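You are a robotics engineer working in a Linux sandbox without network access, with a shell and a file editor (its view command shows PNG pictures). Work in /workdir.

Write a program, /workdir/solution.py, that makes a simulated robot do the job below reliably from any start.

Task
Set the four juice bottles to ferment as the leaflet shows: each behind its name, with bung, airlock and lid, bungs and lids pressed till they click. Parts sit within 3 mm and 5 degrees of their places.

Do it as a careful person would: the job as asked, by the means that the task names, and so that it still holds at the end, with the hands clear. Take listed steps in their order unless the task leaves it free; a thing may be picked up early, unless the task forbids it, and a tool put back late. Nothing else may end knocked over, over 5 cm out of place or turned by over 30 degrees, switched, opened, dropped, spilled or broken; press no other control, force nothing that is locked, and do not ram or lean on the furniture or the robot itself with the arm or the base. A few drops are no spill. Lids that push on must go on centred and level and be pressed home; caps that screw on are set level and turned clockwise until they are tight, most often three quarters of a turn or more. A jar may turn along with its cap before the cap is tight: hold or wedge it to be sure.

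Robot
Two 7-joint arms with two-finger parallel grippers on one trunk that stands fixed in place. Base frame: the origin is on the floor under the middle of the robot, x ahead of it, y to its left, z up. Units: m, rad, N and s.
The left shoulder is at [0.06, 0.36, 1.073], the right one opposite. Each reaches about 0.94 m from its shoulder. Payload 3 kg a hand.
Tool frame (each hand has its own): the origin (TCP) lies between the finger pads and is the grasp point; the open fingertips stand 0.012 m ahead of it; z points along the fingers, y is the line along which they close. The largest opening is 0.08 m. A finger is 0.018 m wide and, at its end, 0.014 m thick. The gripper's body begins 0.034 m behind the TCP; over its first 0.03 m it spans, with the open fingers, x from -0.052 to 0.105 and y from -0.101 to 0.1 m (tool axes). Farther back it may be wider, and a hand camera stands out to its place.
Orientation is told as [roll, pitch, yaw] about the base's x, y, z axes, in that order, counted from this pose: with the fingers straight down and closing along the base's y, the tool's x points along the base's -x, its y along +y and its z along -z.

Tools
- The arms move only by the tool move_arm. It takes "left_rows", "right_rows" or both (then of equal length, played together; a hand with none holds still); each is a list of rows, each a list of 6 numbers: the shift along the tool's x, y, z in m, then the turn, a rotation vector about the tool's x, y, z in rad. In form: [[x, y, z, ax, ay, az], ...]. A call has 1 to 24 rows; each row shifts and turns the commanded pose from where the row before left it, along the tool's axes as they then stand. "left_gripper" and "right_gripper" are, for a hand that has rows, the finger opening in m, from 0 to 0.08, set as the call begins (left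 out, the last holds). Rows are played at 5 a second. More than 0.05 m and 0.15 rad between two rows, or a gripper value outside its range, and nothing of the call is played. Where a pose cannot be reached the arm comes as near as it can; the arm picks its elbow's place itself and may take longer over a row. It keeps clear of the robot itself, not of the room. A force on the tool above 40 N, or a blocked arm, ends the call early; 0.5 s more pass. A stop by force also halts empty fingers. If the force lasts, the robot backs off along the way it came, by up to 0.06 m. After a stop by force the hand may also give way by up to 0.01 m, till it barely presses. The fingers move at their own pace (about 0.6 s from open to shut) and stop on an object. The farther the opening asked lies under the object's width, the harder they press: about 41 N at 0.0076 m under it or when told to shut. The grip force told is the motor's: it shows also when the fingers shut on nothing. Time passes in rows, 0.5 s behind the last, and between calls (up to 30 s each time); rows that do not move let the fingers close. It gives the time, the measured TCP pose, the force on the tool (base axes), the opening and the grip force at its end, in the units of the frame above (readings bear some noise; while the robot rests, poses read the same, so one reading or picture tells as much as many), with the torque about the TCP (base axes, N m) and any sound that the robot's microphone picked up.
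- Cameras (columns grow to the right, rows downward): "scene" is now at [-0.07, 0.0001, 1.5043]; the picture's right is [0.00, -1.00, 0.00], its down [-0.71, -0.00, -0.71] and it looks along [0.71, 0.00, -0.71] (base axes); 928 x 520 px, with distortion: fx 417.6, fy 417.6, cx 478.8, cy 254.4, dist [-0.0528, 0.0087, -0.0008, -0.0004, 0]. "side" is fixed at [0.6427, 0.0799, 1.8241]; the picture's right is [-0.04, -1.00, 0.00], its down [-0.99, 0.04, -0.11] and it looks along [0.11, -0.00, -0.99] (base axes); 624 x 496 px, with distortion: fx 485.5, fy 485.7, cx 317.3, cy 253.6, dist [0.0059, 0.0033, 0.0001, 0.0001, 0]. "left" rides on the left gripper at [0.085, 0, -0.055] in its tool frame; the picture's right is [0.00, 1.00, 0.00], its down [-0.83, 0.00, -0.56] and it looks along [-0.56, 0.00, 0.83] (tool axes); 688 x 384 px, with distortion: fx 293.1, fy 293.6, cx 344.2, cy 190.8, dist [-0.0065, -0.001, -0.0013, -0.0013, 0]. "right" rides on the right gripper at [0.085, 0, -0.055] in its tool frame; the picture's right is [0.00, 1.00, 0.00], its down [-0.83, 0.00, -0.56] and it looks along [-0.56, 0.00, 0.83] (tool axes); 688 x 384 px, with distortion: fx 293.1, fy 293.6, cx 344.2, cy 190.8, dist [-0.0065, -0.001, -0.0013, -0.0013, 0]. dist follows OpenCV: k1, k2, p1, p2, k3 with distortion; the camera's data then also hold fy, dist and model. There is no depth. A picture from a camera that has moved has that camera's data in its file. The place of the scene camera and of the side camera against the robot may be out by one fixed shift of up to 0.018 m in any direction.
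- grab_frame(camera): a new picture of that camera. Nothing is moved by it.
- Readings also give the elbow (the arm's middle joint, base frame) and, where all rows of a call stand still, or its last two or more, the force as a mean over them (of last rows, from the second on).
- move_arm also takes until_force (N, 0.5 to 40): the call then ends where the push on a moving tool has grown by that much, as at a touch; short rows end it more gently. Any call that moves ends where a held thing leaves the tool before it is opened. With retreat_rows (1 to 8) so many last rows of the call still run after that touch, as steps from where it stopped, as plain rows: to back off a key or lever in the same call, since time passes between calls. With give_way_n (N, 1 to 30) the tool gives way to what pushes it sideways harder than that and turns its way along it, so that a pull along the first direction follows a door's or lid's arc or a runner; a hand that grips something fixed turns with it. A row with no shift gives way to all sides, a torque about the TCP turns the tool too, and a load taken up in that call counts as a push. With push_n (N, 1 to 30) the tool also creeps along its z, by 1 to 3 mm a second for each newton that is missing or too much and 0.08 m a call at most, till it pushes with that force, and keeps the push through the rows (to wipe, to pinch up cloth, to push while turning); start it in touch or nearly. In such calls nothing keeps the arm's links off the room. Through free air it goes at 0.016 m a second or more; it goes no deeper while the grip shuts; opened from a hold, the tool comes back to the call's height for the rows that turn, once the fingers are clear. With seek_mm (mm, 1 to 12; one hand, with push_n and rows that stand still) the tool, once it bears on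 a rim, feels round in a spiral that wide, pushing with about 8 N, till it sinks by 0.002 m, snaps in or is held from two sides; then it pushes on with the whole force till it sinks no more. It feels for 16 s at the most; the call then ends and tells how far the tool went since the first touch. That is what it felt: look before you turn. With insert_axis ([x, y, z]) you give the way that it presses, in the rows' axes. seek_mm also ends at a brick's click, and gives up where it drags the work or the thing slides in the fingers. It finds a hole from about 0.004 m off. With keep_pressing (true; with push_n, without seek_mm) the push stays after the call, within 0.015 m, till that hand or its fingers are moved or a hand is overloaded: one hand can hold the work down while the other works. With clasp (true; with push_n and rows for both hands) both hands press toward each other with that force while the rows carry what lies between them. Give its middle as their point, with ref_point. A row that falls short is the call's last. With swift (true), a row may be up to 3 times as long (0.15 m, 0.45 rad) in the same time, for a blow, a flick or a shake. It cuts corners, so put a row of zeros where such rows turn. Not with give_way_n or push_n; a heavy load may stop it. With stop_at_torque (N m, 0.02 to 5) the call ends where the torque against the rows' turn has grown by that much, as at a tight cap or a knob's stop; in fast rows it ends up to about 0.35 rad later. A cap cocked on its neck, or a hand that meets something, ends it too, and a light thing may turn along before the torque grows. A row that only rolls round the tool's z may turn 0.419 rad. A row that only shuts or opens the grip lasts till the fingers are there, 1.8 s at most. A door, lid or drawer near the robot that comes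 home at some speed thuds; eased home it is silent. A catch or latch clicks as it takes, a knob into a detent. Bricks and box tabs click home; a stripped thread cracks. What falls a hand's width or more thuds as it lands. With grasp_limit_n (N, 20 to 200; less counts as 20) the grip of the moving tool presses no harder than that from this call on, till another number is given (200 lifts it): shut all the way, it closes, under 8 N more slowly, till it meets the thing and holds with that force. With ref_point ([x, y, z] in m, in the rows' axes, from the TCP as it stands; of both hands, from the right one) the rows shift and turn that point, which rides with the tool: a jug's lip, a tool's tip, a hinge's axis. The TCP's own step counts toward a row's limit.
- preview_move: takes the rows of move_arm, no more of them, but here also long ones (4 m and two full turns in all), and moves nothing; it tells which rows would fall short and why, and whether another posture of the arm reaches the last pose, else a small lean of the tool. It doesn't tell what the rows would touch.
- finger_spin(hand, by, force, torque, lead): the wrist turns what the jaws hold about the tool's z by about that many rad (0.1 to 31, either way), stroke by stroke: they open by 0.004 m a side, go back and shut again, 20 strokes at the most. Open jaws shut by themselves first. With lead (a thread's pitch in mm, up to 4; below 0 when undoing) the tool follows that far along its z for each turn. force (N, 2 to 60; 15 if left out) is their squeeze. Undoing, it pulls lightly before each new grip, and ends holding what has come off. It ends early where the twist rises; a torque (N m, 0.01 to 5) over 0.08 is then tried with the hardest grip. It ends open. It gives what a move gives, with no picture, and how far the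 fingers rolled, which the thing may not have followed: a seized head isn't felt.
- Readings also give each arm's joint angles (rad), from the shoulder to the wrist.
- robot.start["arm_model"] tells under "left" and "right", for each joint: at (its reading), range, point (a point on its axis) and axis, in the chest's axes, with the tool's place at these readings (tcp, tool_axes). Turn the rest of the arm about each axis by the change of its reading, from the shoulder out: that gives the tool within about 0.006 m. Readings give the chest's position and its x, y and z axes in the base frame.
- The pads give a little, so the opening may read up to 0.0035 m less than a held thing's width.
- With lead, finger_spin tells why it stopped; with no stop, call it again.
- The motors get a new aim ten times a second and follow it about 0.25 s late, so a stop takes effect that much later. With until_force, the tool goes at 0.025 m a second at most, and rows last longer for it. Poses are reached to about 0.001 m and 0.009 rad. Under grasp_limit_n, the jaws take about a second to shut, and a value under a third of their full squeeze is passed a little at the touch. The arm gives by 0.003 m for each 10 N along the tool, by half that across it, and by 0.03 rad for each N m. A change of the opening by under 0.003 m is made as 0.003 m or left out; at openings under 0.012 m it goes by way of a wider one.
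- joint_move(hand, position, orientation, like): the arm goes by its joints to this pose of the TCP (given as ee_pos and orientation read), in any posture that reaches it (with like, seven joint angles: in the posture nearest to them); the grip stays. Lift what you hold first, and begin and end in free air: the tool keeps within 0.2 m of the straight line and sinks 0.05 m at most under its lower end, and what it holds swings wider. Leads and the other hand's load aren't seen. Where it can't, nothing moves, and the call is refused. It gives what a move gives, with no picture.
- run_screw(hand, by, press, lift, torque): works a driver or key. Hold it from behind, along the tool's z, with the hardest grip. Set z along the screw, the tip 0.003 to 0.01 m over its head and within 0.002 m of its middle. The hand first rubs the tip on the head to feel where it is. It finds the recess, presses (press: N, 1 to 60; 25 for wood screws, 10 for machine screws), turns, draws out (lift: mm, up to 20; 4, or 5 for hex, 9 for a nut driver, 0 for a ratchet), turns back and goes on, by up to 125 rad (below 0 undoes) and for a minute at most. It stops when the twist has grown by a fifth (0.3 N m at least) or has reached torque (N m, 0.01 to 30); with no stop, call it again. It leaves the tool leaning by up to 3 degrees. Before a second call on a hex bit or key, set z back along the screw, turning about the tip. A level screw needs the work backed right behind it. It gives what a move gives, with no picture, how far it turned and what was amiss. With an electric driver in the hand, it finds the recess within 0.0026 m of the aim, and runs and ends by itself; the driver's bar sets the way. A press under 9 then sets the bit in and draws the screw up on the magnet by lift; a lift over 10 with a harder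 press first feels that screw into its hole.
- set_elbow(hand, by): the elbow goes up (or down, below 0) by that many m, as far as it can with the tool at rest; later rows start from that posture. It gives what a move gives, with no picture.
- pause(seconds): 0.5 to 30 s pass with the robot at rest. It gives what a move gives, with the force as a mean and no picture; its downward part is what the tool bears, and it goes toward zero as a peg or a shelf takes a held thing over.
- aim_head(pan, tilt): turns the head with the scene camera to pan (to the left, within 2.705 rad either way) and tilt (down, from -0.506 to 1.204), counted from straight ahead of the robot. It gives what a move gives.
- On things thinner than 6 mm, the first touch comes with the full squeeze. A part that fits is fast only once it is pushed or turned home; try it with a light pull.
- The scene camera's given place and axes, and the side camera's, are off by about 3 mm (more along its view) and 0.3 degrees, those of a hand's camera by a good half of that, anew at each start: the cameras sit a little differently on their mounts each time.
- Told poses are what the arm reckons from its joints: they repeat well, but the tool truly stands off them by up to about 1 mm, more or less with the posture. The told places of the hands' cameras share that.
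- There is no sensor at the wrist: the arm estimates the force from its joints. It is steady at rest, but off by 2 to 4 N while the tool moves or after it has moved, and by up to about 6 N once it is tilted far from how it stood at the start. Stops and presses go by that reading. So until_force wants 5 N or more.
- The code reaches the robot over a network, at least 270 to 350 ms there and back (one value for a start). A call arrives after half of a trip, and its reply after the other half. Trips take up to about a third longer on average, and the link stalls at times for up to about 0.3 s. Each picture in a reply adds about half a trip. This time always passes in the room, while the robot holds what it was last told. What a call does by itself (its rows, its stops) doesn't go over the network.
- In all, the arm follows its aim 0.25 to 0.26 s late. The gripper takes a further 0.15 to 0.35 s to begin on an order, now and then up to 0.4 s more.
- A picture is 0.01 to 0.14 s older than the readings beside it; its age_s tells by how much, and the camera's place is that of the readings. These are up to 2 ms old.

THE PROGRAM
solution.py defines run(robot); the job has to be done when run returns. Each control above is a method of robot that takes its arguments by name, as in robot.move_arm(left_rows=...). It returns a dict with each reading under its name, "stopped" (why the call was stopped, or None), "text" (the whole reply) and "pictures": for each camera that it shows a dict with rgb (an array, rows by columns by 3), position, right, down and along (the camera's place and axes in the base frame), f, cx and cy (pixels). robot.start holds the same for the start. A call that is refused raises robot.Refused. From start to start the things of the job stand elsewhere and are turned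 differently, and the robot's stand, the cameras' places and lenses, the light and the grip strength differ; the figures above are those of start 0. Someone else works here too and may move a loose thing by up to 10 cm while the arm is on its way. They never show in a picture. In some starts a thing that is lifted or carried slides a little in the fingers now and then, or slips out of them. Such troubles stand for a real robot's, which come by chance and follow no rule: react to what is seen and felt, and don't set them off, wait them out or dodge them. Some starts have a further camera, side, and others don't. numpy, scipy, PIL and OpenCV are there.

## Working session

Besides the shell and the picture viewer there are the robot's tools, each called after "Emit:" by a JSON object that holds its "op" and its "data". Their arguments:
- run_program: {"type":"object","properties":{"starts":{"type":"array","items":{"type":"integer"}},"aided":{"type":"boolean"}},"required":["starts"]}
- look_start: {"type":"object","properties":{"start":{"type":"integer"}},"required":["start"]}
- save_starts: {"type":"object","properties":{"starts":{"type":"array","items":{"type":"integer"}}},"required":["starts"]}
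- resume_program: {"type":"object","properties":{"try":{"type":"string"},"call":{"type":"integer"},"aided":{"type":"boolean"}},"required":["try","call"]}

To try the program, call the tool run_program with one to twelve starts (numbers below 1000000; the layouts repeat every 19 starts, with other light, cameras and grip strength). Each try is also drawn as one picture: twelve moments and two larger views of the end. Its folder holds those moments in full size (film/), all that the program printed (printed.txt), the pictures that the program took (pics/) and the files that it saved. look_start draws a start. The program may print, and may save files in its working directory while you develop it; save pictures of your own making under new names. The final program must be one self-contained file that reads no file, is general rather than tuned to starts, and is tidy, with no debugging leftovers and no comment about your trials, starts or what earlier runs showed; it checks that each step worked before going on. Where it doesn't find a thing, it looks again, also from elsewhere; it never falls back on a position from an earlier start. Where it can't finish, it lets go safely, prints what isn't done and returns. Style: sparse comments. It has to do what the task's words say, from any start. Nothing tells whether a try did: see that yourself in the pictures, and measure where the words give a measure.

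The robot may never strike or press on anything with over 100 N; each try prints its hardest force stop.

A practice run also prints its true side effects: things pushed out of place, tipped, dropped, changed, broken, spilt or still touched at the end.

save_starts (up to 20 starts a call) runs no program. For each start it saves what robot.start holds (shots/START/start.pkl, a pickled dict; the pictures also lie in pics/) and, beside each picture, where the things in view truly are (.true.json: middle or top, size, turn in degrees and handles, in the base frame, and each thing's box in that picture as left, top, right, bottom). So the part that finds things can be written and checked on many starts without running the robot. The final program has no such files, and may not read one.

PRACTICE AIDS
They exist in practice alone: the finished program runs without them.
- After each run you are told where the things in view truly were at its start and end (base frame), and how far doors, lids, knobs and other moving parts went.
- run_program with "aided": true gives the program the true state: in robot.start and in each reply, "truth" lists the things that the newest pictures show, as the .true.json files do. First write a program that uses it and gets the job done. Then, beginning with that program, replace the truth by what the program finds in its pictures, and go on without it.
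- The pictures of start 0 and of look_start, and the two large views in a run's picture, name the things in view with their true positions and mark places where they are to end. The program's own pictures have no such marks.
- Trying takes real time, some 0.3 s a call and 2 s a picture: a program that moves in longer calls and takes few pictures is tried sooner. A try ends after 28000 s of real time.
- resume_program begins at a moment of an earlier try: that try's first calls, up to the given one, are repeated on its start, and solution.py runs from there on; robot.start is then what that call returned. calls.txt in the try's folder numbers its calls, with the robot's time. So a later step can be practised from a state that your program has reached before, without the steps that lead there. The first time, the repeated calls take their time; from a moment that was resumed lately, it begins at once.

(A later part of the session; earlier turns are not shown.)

```bash
cd /workdir; d=$(ls -d runs/*_start7 | tail -1); grep -v "^go" $d/printed.txt | cut -c1-170; grep "^go" $d/printed.txt | cut -c1-110 | sed -n '2p;4p;6p;8p;10p'
```

```text
MOUNT left [ 85.9   0.1 -55.1] [-0.5625  0.0005  0.8268] [0.0016 1.     0.0005]
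MOUNT right [ 86.0996  -0.2583 -56.    ] [-0.5617  0.0002  0.8274] [-0.0002  1.     -0.0004]
MOUNT left [ 85.6   0.2 -54.8] [-0.5627  0.0002  0.8266] [0.0013 1.     0.0007]
[0.192, -0.15, -0.166, 2.295, -0.03, 0.993, 0.044] [0.0951, 0.3669, 1.3979]
MOUNT left [ 85.4337  -0.3578 -54.8785] [-0.563   0.0006  0.8266] [ 0.0002  1.     -0.0006]
[0.312, 0.41, 0.024, 1.658, -0.239, 1.346, -0.625] [0.2511, 0.2959, 1.3302]
MOUNT left [ 84.6139  -0.1524 -54.7407] [-0.5633  0.0008  0.8263] [ 0.0006  1.     -0.0006]
[0.0, 0.66, 0.433, 1.496, -0.531, 0.653, -2.662] [0.3129, 0.325, 1.2771]
MOUNT left [ 85.2727  -0.6447 -54.4718] [-0.5621 -0.0001  0.8271] [0.0015 1.     0.0011]
[-0.017, 0.073, 0.129, 2.169, -0.019, 0.906, -1.45] [0.165, 0.3511, 1.3821]
MOUNT left [ 85.7116   0.2815 -54.7282] [-0.5629  0.0001  0.8266] [0.0013 1.     0.0009]
[-0.176, -0.122, -0.005, 2.265, -0.003, 1.0, -0.185] [0.102, 0.368, 1.397]
MOUNT right [ 85.499   -0.4565 -55.9   ] [-0.562  -0.      0.8271] [-0.0003  1.     -0.0002]
[0.007, -0.147, 0.012, 2.297, 0.003, 0.993, 0.021] [0.0948, -0.359, 1.3982]
MOUNT right [ 86.107    0.3621 -55.6319] [-0.5616  0.0009  0.8274] [ 0.0006  1.0001 -0.0008]
[0.168, 0.421, 0.195, 1.651, -0.302, 1.365, -0.586] [0.257, -0.3099, 1.3279]
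MOUNT right [ 84.6117   0.6436 -56.4306] [-0.5633  0.0006  0.8263] [ 0.0011  1.     -0.0001]
[-0.091, 0.693, 0.555, 1.489, -0.649, 0.675, -2.592] [0.3192, -0.34, 1.2711]
MOUNT right [ 85.4251   0.6704 -55.8565] [-0.563  -0.0004  0.8265] [0.001  1.     0.0011]
[-0.155, 0.072, 0.272, 2.175, -0.028, 0.901, -1.436] [0.1639, -0.3541, 1.3818]
MOUNT right [ 85.9356  -0.8679 -56.1564] [-0.5632  0.0009  0.8263] [ 0.0008  1.     -0.0005]
[-0.311, -0.129, 0.126, 2.274, 0.019, 0.991, -0.199] [0.1021, -0.3619, 1.3971]
go left t 3.8 pos [0.5498, 0.3494, 1.0504] err [-0.2 -0.6  0.4] aerr [0. 0. 0.] F [0.5, -0.9, -3.0] w 0.08 0.0
go left t 10.2 pos [0.6498, 0.1998, 1.0003] err [-0.2 -0.2  0.3] aerr [-0.15 -0.09 -0.1 ] F [2.0, 0.1, -2.1] w
go left t 18.0 pos [0.7995, 0.1004, 0.9998] err [-0.5  0.4 -0.2] aerr [ 0.27  0.03 -0.05] F [2.6, -0.3, -1.0] 
go left t 27.5 pos [0.6006, 0.3004, 1.0003] err [0.6 0.4 0.3] aerr [ 0.29  0.29 -0.18] F [2.5, -1.2, -2.4] w 0
go left t 34.6 pos [0.5502, 0.4505, 1.0516] err [0.2 0.5 1.6] aerr [ 0.11  0.11 -0.29] F [1.1, -0.7, -1.2] w 0
```

```bash
cd /workdir; ls; ls dev runs; cat dev/base.py; cat dev/cam.py; cat dev/truth.py
```

```text
dev
pics
runs
shots
solution.py
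start0
dev:
a.png
b.png
base.py
c.png
cam.py
e2.py
e3.py
e4.py
e5.py
e6.py
m0.png
m1.png
m2.png
mont.py
truth.py
v.py

runs:
002_start0
003_start0
004_start0
005_start0
006_start9
007_start7
import time, pickle
import numpy as np, cv2
from scipy.spatial.transform import Rotation as Rot
np.set_printoptions(precision=4,suppress=True,linewidth=200)
R0=np.diag([-1.,1,-1])
def rot(o): return Rot.from_euler('xyz',o).as_matrix()@R0
def RR(head,tilt): return Rot.from_euler('xyz',[0,-np.radians(tilt),np.radians(head)]).as_matrix()@R0
class Arm:
    def __init__(s,robot,h):
        s.robot=robot;s.h=h;s.sync(robot.start)
    def sync(s,r):
        s.r=r; s.p=np.array(r[s.h+'_ee_pos']); s.R=rot(r[s.h+'_orientation'])
    def rows(s,p1,R1,step=.045,astep=.14):
        p,R=s.p,s.R
        w=Rot.from_matrix(R.T@R1).as_rotvec()
        n=max(1,int(np.ceil(max(np.linalg.norm(p1-p)/step,np.linalg.norm(w)/astep))))
        out=[]
        for i in range(n):
            out.append([float(x) for x in list(R.T@((p1-p)/n))+list(w/n)])
            R=R@Rot.from_rotvec(w/n).as_matrix()
        s.p,s.R=p1,R1
        return out
    def say(s,tag,r):
        h=s.h
        print(tag,h,'t',r['clock'],'pos',r[h+'_ee_pos'],'err',np.round((np.array(r[h+'_ee_pos'])-s.p)*1000,1),'aerr',np.round(np.degrees(Rot.from_matrix(rot(r[h+'_orientation'])@s.R.T).as_rotvec()),2),'F',r[h+'_ft_force'],'w',r[h+'_grip_width'],r[h+'_finger_force'],'Fm',r.get(h+'_mean force'),'T',r[h+'_torque'],'STOP' if r['stopped'] else '',r['stopped'] or '',
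           {k:v for k,v in r.items() if k not in s.robot.start and 'joints allow' not in k and 'mean force' not in k and k!='truth'} or '')
    def go(s,p,R=None,grip=None,step=.045,still=2,tag='go',**k):
        rs=s.rows(np.array(p,float),s.R if R is None else R,step)+[[0.]*6]*still
        if grip is not None: k[s.h+'_gripper']=grip
        for i in range(0,len(rs),24):
            r=s.robot.move_arm(**{s.h+'_rows':rs[i:i+24]},**k)
            s.r=r
            if r['stopped']: break
        s.say(tag,r)
        if r['stopped'] or 'out of reach' in r['text']: s.sync(r)
        return r
    def grip(s,w,n=5,**k):
        r=s.robot.move_arm(**{s.h+'_rows':[[0.]*6]*n,s.h+'_gripper':w},**k); s.r=r; s.say('grip',r); return r
    def shot(s,c=None):
        r=s.robot.grab_frame(camera=c or s.h); return r

def tr(robot,cam,near,rad=.05):
    r=robot.grab_frame(camera=cam)
    for t in r.get('truth',[]):
        if np.hypot(t['centre'][0]-near[0],t['centre'][1]-near[1])<rad or 'stand' in t['name']: print('   TRUE',t['name'],t['centre'],t['yaw'],t['tilt'],t['foot_top_z'])
import json,cv2,numpy as np
class Cam:
        j=json.load(open(path+'.json')); s.im=cv2.imread(path+'.png'); s.j=j
        s.C=np.array(j['position']); s.M=np.array([j['right'],j['down'],j['along']])
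    def project(s,P):
        j=s.j; q=(np.asarray(P)-s.C)@s.M.T; x=q[...,0]/q[...,2]; y=q[...,1]/q[...,2]
        k1,k2,p1,p2,k3=j['dist']; r=x*x+y*y; d=1+k1*r+k2*r*r
        return np.stack([j['f']*(x*d+2*p1*x*y+p2*(r+2*x*x))+j['cx'],j['fy']*(y*d+p1*(r+2*y*y)+2*p2*x*y)+j['cy']],-1)
    def plane(s,o,u,v,us,vs,ppm,grid=.005):
        U,V=np.meshgrid(np.arange(us[0],us[1],1/ppm),np.arange(vs[1],vs[0],-1/ppm))
        uv=s.project(o+U[...,None]*u+V[...,None]*v).astype('f4')
        im=cv2.remap(s.im,uv[...,0],uv[...,1],cv2.INTER_CUBIC)
        ov=im.copy()
        for a in np.arange(np.ceil(us[0]/grid)*grid,us[1],grid):
            x=int(round((a-us[0])*ppm)); cv2.line(ov,(x,0),(x,im.shape[0]),(255,0,255),1)
            if round(a/grid)%2==0: cv2.putText(im,'%d'%round(a*1000),(x-8,12),0,.4,(0,0,0),1); cv2.putText(ov,'%d'%round(a*1000),(x-8,12),0,.4,(0,0,0),1)
        for a in np.arange(np.ceil(vs[0]/grid)*grid,vs[1],grid):
            y=int(round((vs[1]-a)*ppm)); cv2.line(ov,(0,y),(im.shape[1],y),(255,0,255),1)
            if round(a/grid)%2==0: cv2.putText(im,'%d'%round(a*1000),(0,y),0,.4,(255,255,255),1); cv2.putText(ov,'%d'%round(a*1000),(0,y),0,.4,(255,255,255),1)
        return cv2.addWeighted(im,.75,ov,.25,0)
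    def elev(s,o,w,zs,ppm):
        o=np.array(o); d=o-s.C; d[2]=0; d/=np.linalg.norm(d)
        return s.plane(o,np.array([d[1],-d[0],0]),np.array([0,0,1.]),(-w,w),zs,ppm)
import json,glob,numpy as np
def things(s):
    th={}
    for f in glob.glob(f'/workdir/shots/{s}/pics/*.true.json'):
        for t in json.load(open(f))['things']:
            th[(t['name'],tuple(t['centre']))]=t
    return [th[k] for k in sorted(th)]
```

```bash
cd /workdir; cat dev/e6.py; cat dev/mont.py; cat dev/v.py; cat shots/0/pics/000_scene.true.json | head -c 3000; cat shots/0/pics/000_left.json
```

```text
def run(robot):
    L,R=Arm(robot,'left'),Arm(robot,'right')
    def m(A,r,p):
        M=rot(r[A.h+'_orientation']); print('MOUNT',A.h,M.T@(p['position']-np.array(r[A.h+'_ee_pos']))*1000,M.T@p['along'],M.T@p['right'])
    for A in (L,R): m(A,robot.start,robot.start['pictures'][A.h])
    for A,sg in ((L,1),(R,-1)):
        for p,h,t in (([.55,.35,1.05],0,0),([.65,.2,1.0],-60,-20),([.8,.1,1.0],-190,-25),([.6,.3,1.0],-90,0),([.55,.45,1.05],0,0)):
            A.go([p[0],p[1]*sg,p[2]],RR(h*sg/2,t)); A.go([p[0],p[1]*sg,p[2]],RR(h*sg,t))
            r=robot.pause(seconds=.5); m(A,r,A.shot()['pictures'][A.h]); print(r[A.h+'_joint angles'],r[A.h+'_elbow'])
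import sys,cv2,numpy as np,os
# mont.py out cols scale files...
out=sys.argv[1]; cols=int(sys.argv[2]); sc=float(sys.argv[3]); ims=[]
for f in sys.argv[4:]:
    im=cv2.imread(f); im=cv2.resize(im,None,fx=sc,fy=sc,interpolation=cv2.INTER_CUBIC if sc>1 else cv2.INTER_AREA)
    if ims and im.shape!=ims[0].shape: im=cv2.resize(im,ims[0].shape[1::-1])
    cv2.putText(im,os.path.basename(f)[:-4],(5,18),0,.6,(0,255,255),2); ims.append(im)
while len(ims)%cols: ims.append(ims[0]*0)
cv2.imwrite(out,np.vstack([np.hstack(ims[i:i+cols]) for i in range(0,len(ims),cols)]))
import sys, cv2, numpy as np
# usage: v.py src x0 y0 x1 y1 scale out
src=sys.argv[1]; x0,y0,x1,y1=map(int,sys.argv[2:6]); s=float(sys.argv[6]); out=sys.argv[7]
im=cv2.imread(src)[y0:y1,x0:x1]
cv2.imwrite(out,cv2.resize(im,None,fx=s,fy=s,interpolation=cv2.INTER_CUBIC))
{"time_s": 0.0, "things": [{"name": "oak bottle stand", "centre": [0.746, 0.046, 0.742], "size": [0.318, 0.082, 0.045], "yaw": -135.0, "tilt": 0, "foot_top_z": [0.72, 0.765], "box": [408, 198, 513, 282]}, {"name": "apple juice bottle", "centre": [0.76, 0.385, 0.803], "size": [0.06, 0.06, 0.15], "yaw": -97.0, "tilt": 0, "foot_top_z": [0.728, 0.878], "box": [314, 190, 345, 244]}, {"name": "clear airlock", "centre": [0.667, -0.286, 0.769], "size": [0.03, 0.029, 0.078], "yaw": -84.0, "tilt": 0, "foot_top_z": [0.73, 0.808], "box": [582, 236, 598, 260]}, {"name": "pear juice bottle", "centre": [0.664, 0.397, 0.803], "size": [0.06, 0.06, 0.15], "yaw": -97.0, "tilt": 0, "foot_top_z": [0.728, 0.878], "box": [298, 214, 332, 269]}, {"name": "clear airlock", "centre": [0.738, -0.338, 0.735], "size": [0.03, 0.029, 0.078], "yaw": 7.0, "tilt": 90, "foot_top_z": [0.72, 0.749], "box": [589, 236, 617, 248]}, {"name": "plum juice bottle", "centre": [0.748, 0.26, 0.803], "size":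 [0.06, 0.06, 0.15], "yaw": -104.0, "tilt": 0, "foot_top_z": [0.728, 0.878], "box": [361, 193, 391, 247]}, {"name": "clear airlock", "centre": [0.792, -0.273, 0.769], "size": [0.03, 0.029, 0.078], "yaw": -84.0, "tilt": 0, "foot_top_z": [0.73, 0.808], "box": [570, 204, 584, 227]}, {"name": "cherry juice bottle", "centre": [0.652, 0.302, 0.803], "size": [0.06, 0.06, 0.15], "yaw": -97.0, "tilt": 0, "foot_top_z": [0.728, 0.878], "box": [336, 217, 368, 274]}, {"name": "clear airlock", "centre": [0.855, -0.266, 0.769], "size": [0.03, 0.029, 0.078], "yaw": -84.0, "tilt": 0, "foot_top_z": [0.73, 0.808], "box": [563, 190, 578, 213]}, {"name": "bored bung", "centre": [0.654, -0.162, 0.741], "size": [0.03, 0.029, 0.026], "yaw": -84.0, "tilt": 0, "foot_top_z": [0.728, 0.754], "box": [533, 254, 546, 269]}, {"name": "white airlock lid", "centre": [0.66, -0.224, 0.735], "size": [0.037, 0.037, 0.013], "yaw": -84.0, "tilt": 0, "foot_top_z": [0.728, 0.741], "box": [556, 256, 571, 270]}, {"name": "bored bung", "centre": [0.717, -0.156, 0.741], "size": [0.03, 0.029, 0.026], "yaw": -84.0, "tilt": 0, "foot_top_z": [0.728, 0.754], "box": [529, 237, 540, 252]}, {"name": "white airlock lid", "centre": [0.72, -0.207, 0.735], "size": [0.037, 0.037, 0.013], "yaw": -9.0, "tilt": 0, "foot_top_z": [0.728, 0.741], "box": [546, 240, 561, 253]}, {"name": "bored bung", "centre": [0.795, -0.147, 0.741], "size": [0.03, 0.029, 0.026], "yaw": 37.0, "tilt": 0, "foot_top_z": [0.728, 0.754], "box": [523, 219, 534, 231]}, {"name": "white airlock lid", "centre": [0.786, -0.211, 0.735], "size": [0.037, 0.037, 0.013], "yaw": -84.0, "tilt": 0, "foot_top_z": [0.728, 0.741], "box": [545, 224, 559, 237]}, {"name": "bored bung", "centre": [0.859, -0.141, 0.741], "size": [0.03, 0.029, 0.026], "yaw": -61.0, "tilt": 0, "foot_top_z":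 [0.728, 0.754], "box": [520, 204, 531, 217]}]}{"position": [0.5665, 0.1613, 1.1249], "right": [0.0009, 1.0, 0.0013], "down": [0.8264, -0.0015, 0.563], "along": [0.563, 0.0006, -0.8264], "f": 293.1, "cx": 344.2, "cy": 190.8, "fy": 293.6, "dist": [-0.0065, -0.001, -0.0013, -0.0013, 0], "model": "radial", "age_s": 0.048}
```

View /workdir/start0/pics/000_scene.png

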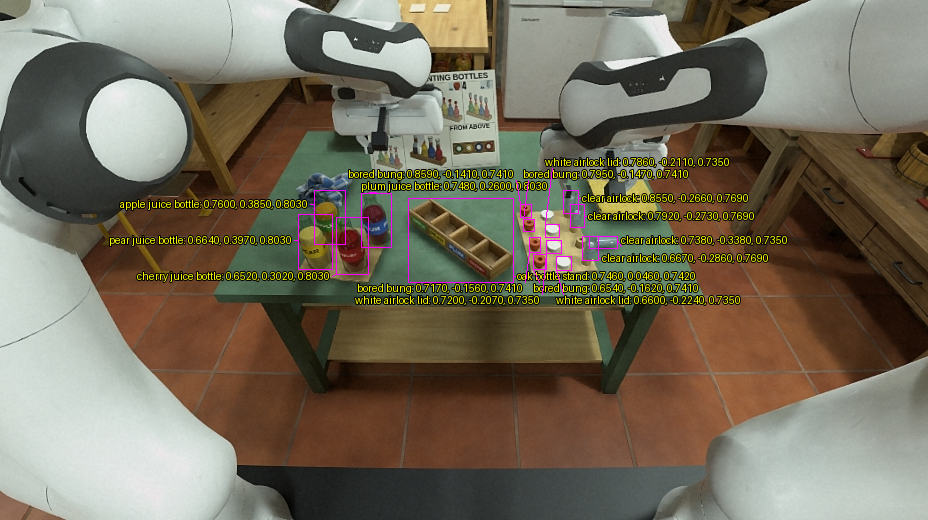

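```bash
cd /workdir; ls runs/003_start0/pics/*.png runs/004_start0/pics/*.png runs/005_start0/pics/*.png | xargs -n1 basename | tr '\n' ' '; python3 dev/mont.py dev/a.png 2 1 $(ls runs/003_start0/pics/*.png | grep -v 000_ | head -8)
```

```text
000_left.png 000_right.png 000_scene.png 000_side.png 005_right.png 007_right.png 010_right.png 012_right.png 017_right.png 019_right.png 022_right.png 025_right.png 028_right.png 032_right.png 034_right.png 037_right.png 039_right.png 044_left.png 048_left.png 051_left.png 054_left.png 057_scene.png 000_left.png 000_right.png 000_scene.png 000_side.png 005_left.png 007_left.png 009_left.png 012_left.png 014_left.png 017_left.png 020_left.png 022_left.png 027_right.png 030_right.png 032_right.png 035_right.png 037_right.png 039_right.png 055_right.png 058_right.png 061_right.png 064_right.png 067_right.png 069_right.png 072_right.png 074_right.png 076_right.png 090_right.png 093_right.png 095_right.png 099_right.png 101_right.png 103_right.png 106_right.png 108_right.png 110_right.png 126_right.png 128_right.png 130_right.png 000_left.png 000_right.png 000_scene.png 000_side.png 011_left.png 015_left.png 022_right.png 026_right.png 032_right.png 036_right.png 040_right.png 094_left.png 
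```

View /workdir/dev/a.png

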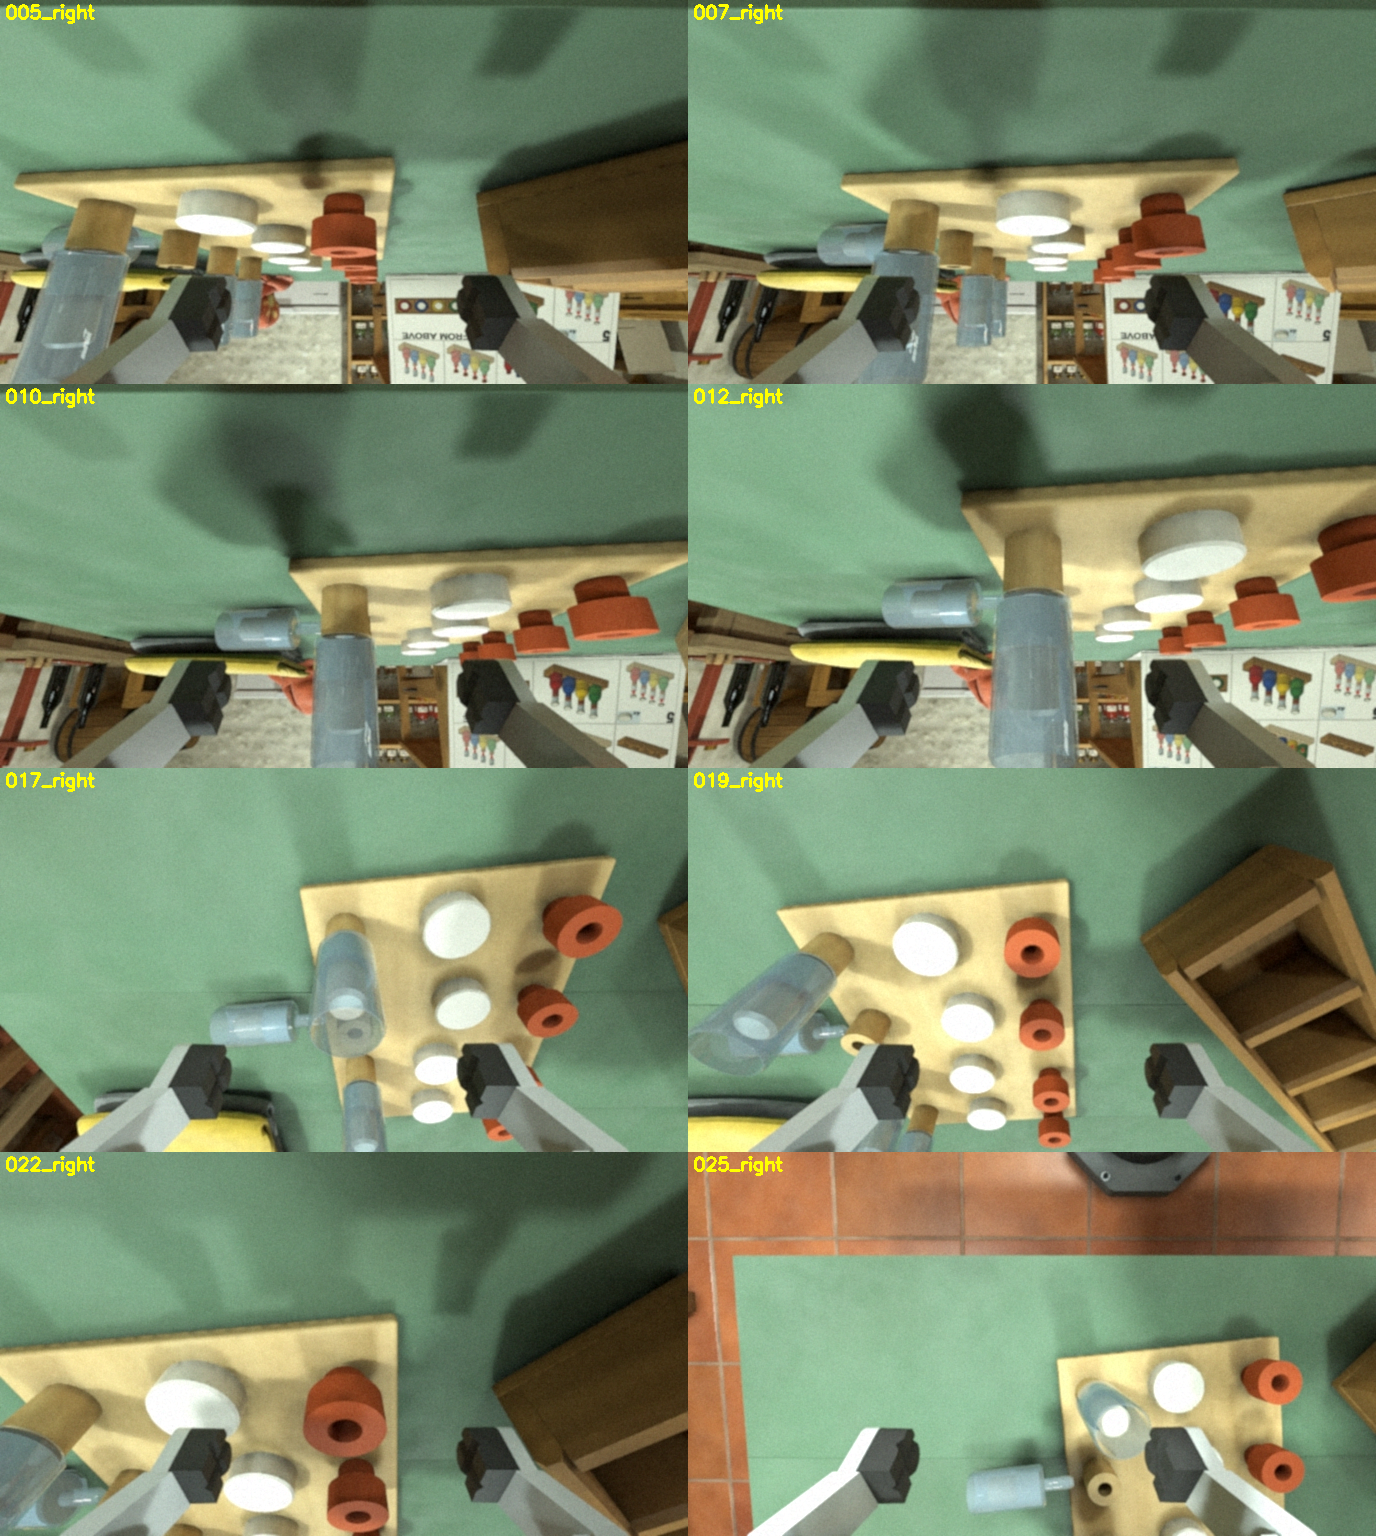

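```bash
cd /workdir; P=runs/004_start0/pics; python3 dev/mont.py dev/a.png 2 1 $P/005_left.png $P/009_left.png $P/012_left.png $P/014_left.png $P/017_left.png $P/020_left.png $P/030_right.png $P/032_right.png; python3 dev/mont.py dev/b.png 2 1 $P/035_right.png $P/039_right.png $P/061_right.png $P/069_right.png $P/074_right.png $P/099_right.png $P/106_right.png $P/110_right.png
```

```text
(no output)
```

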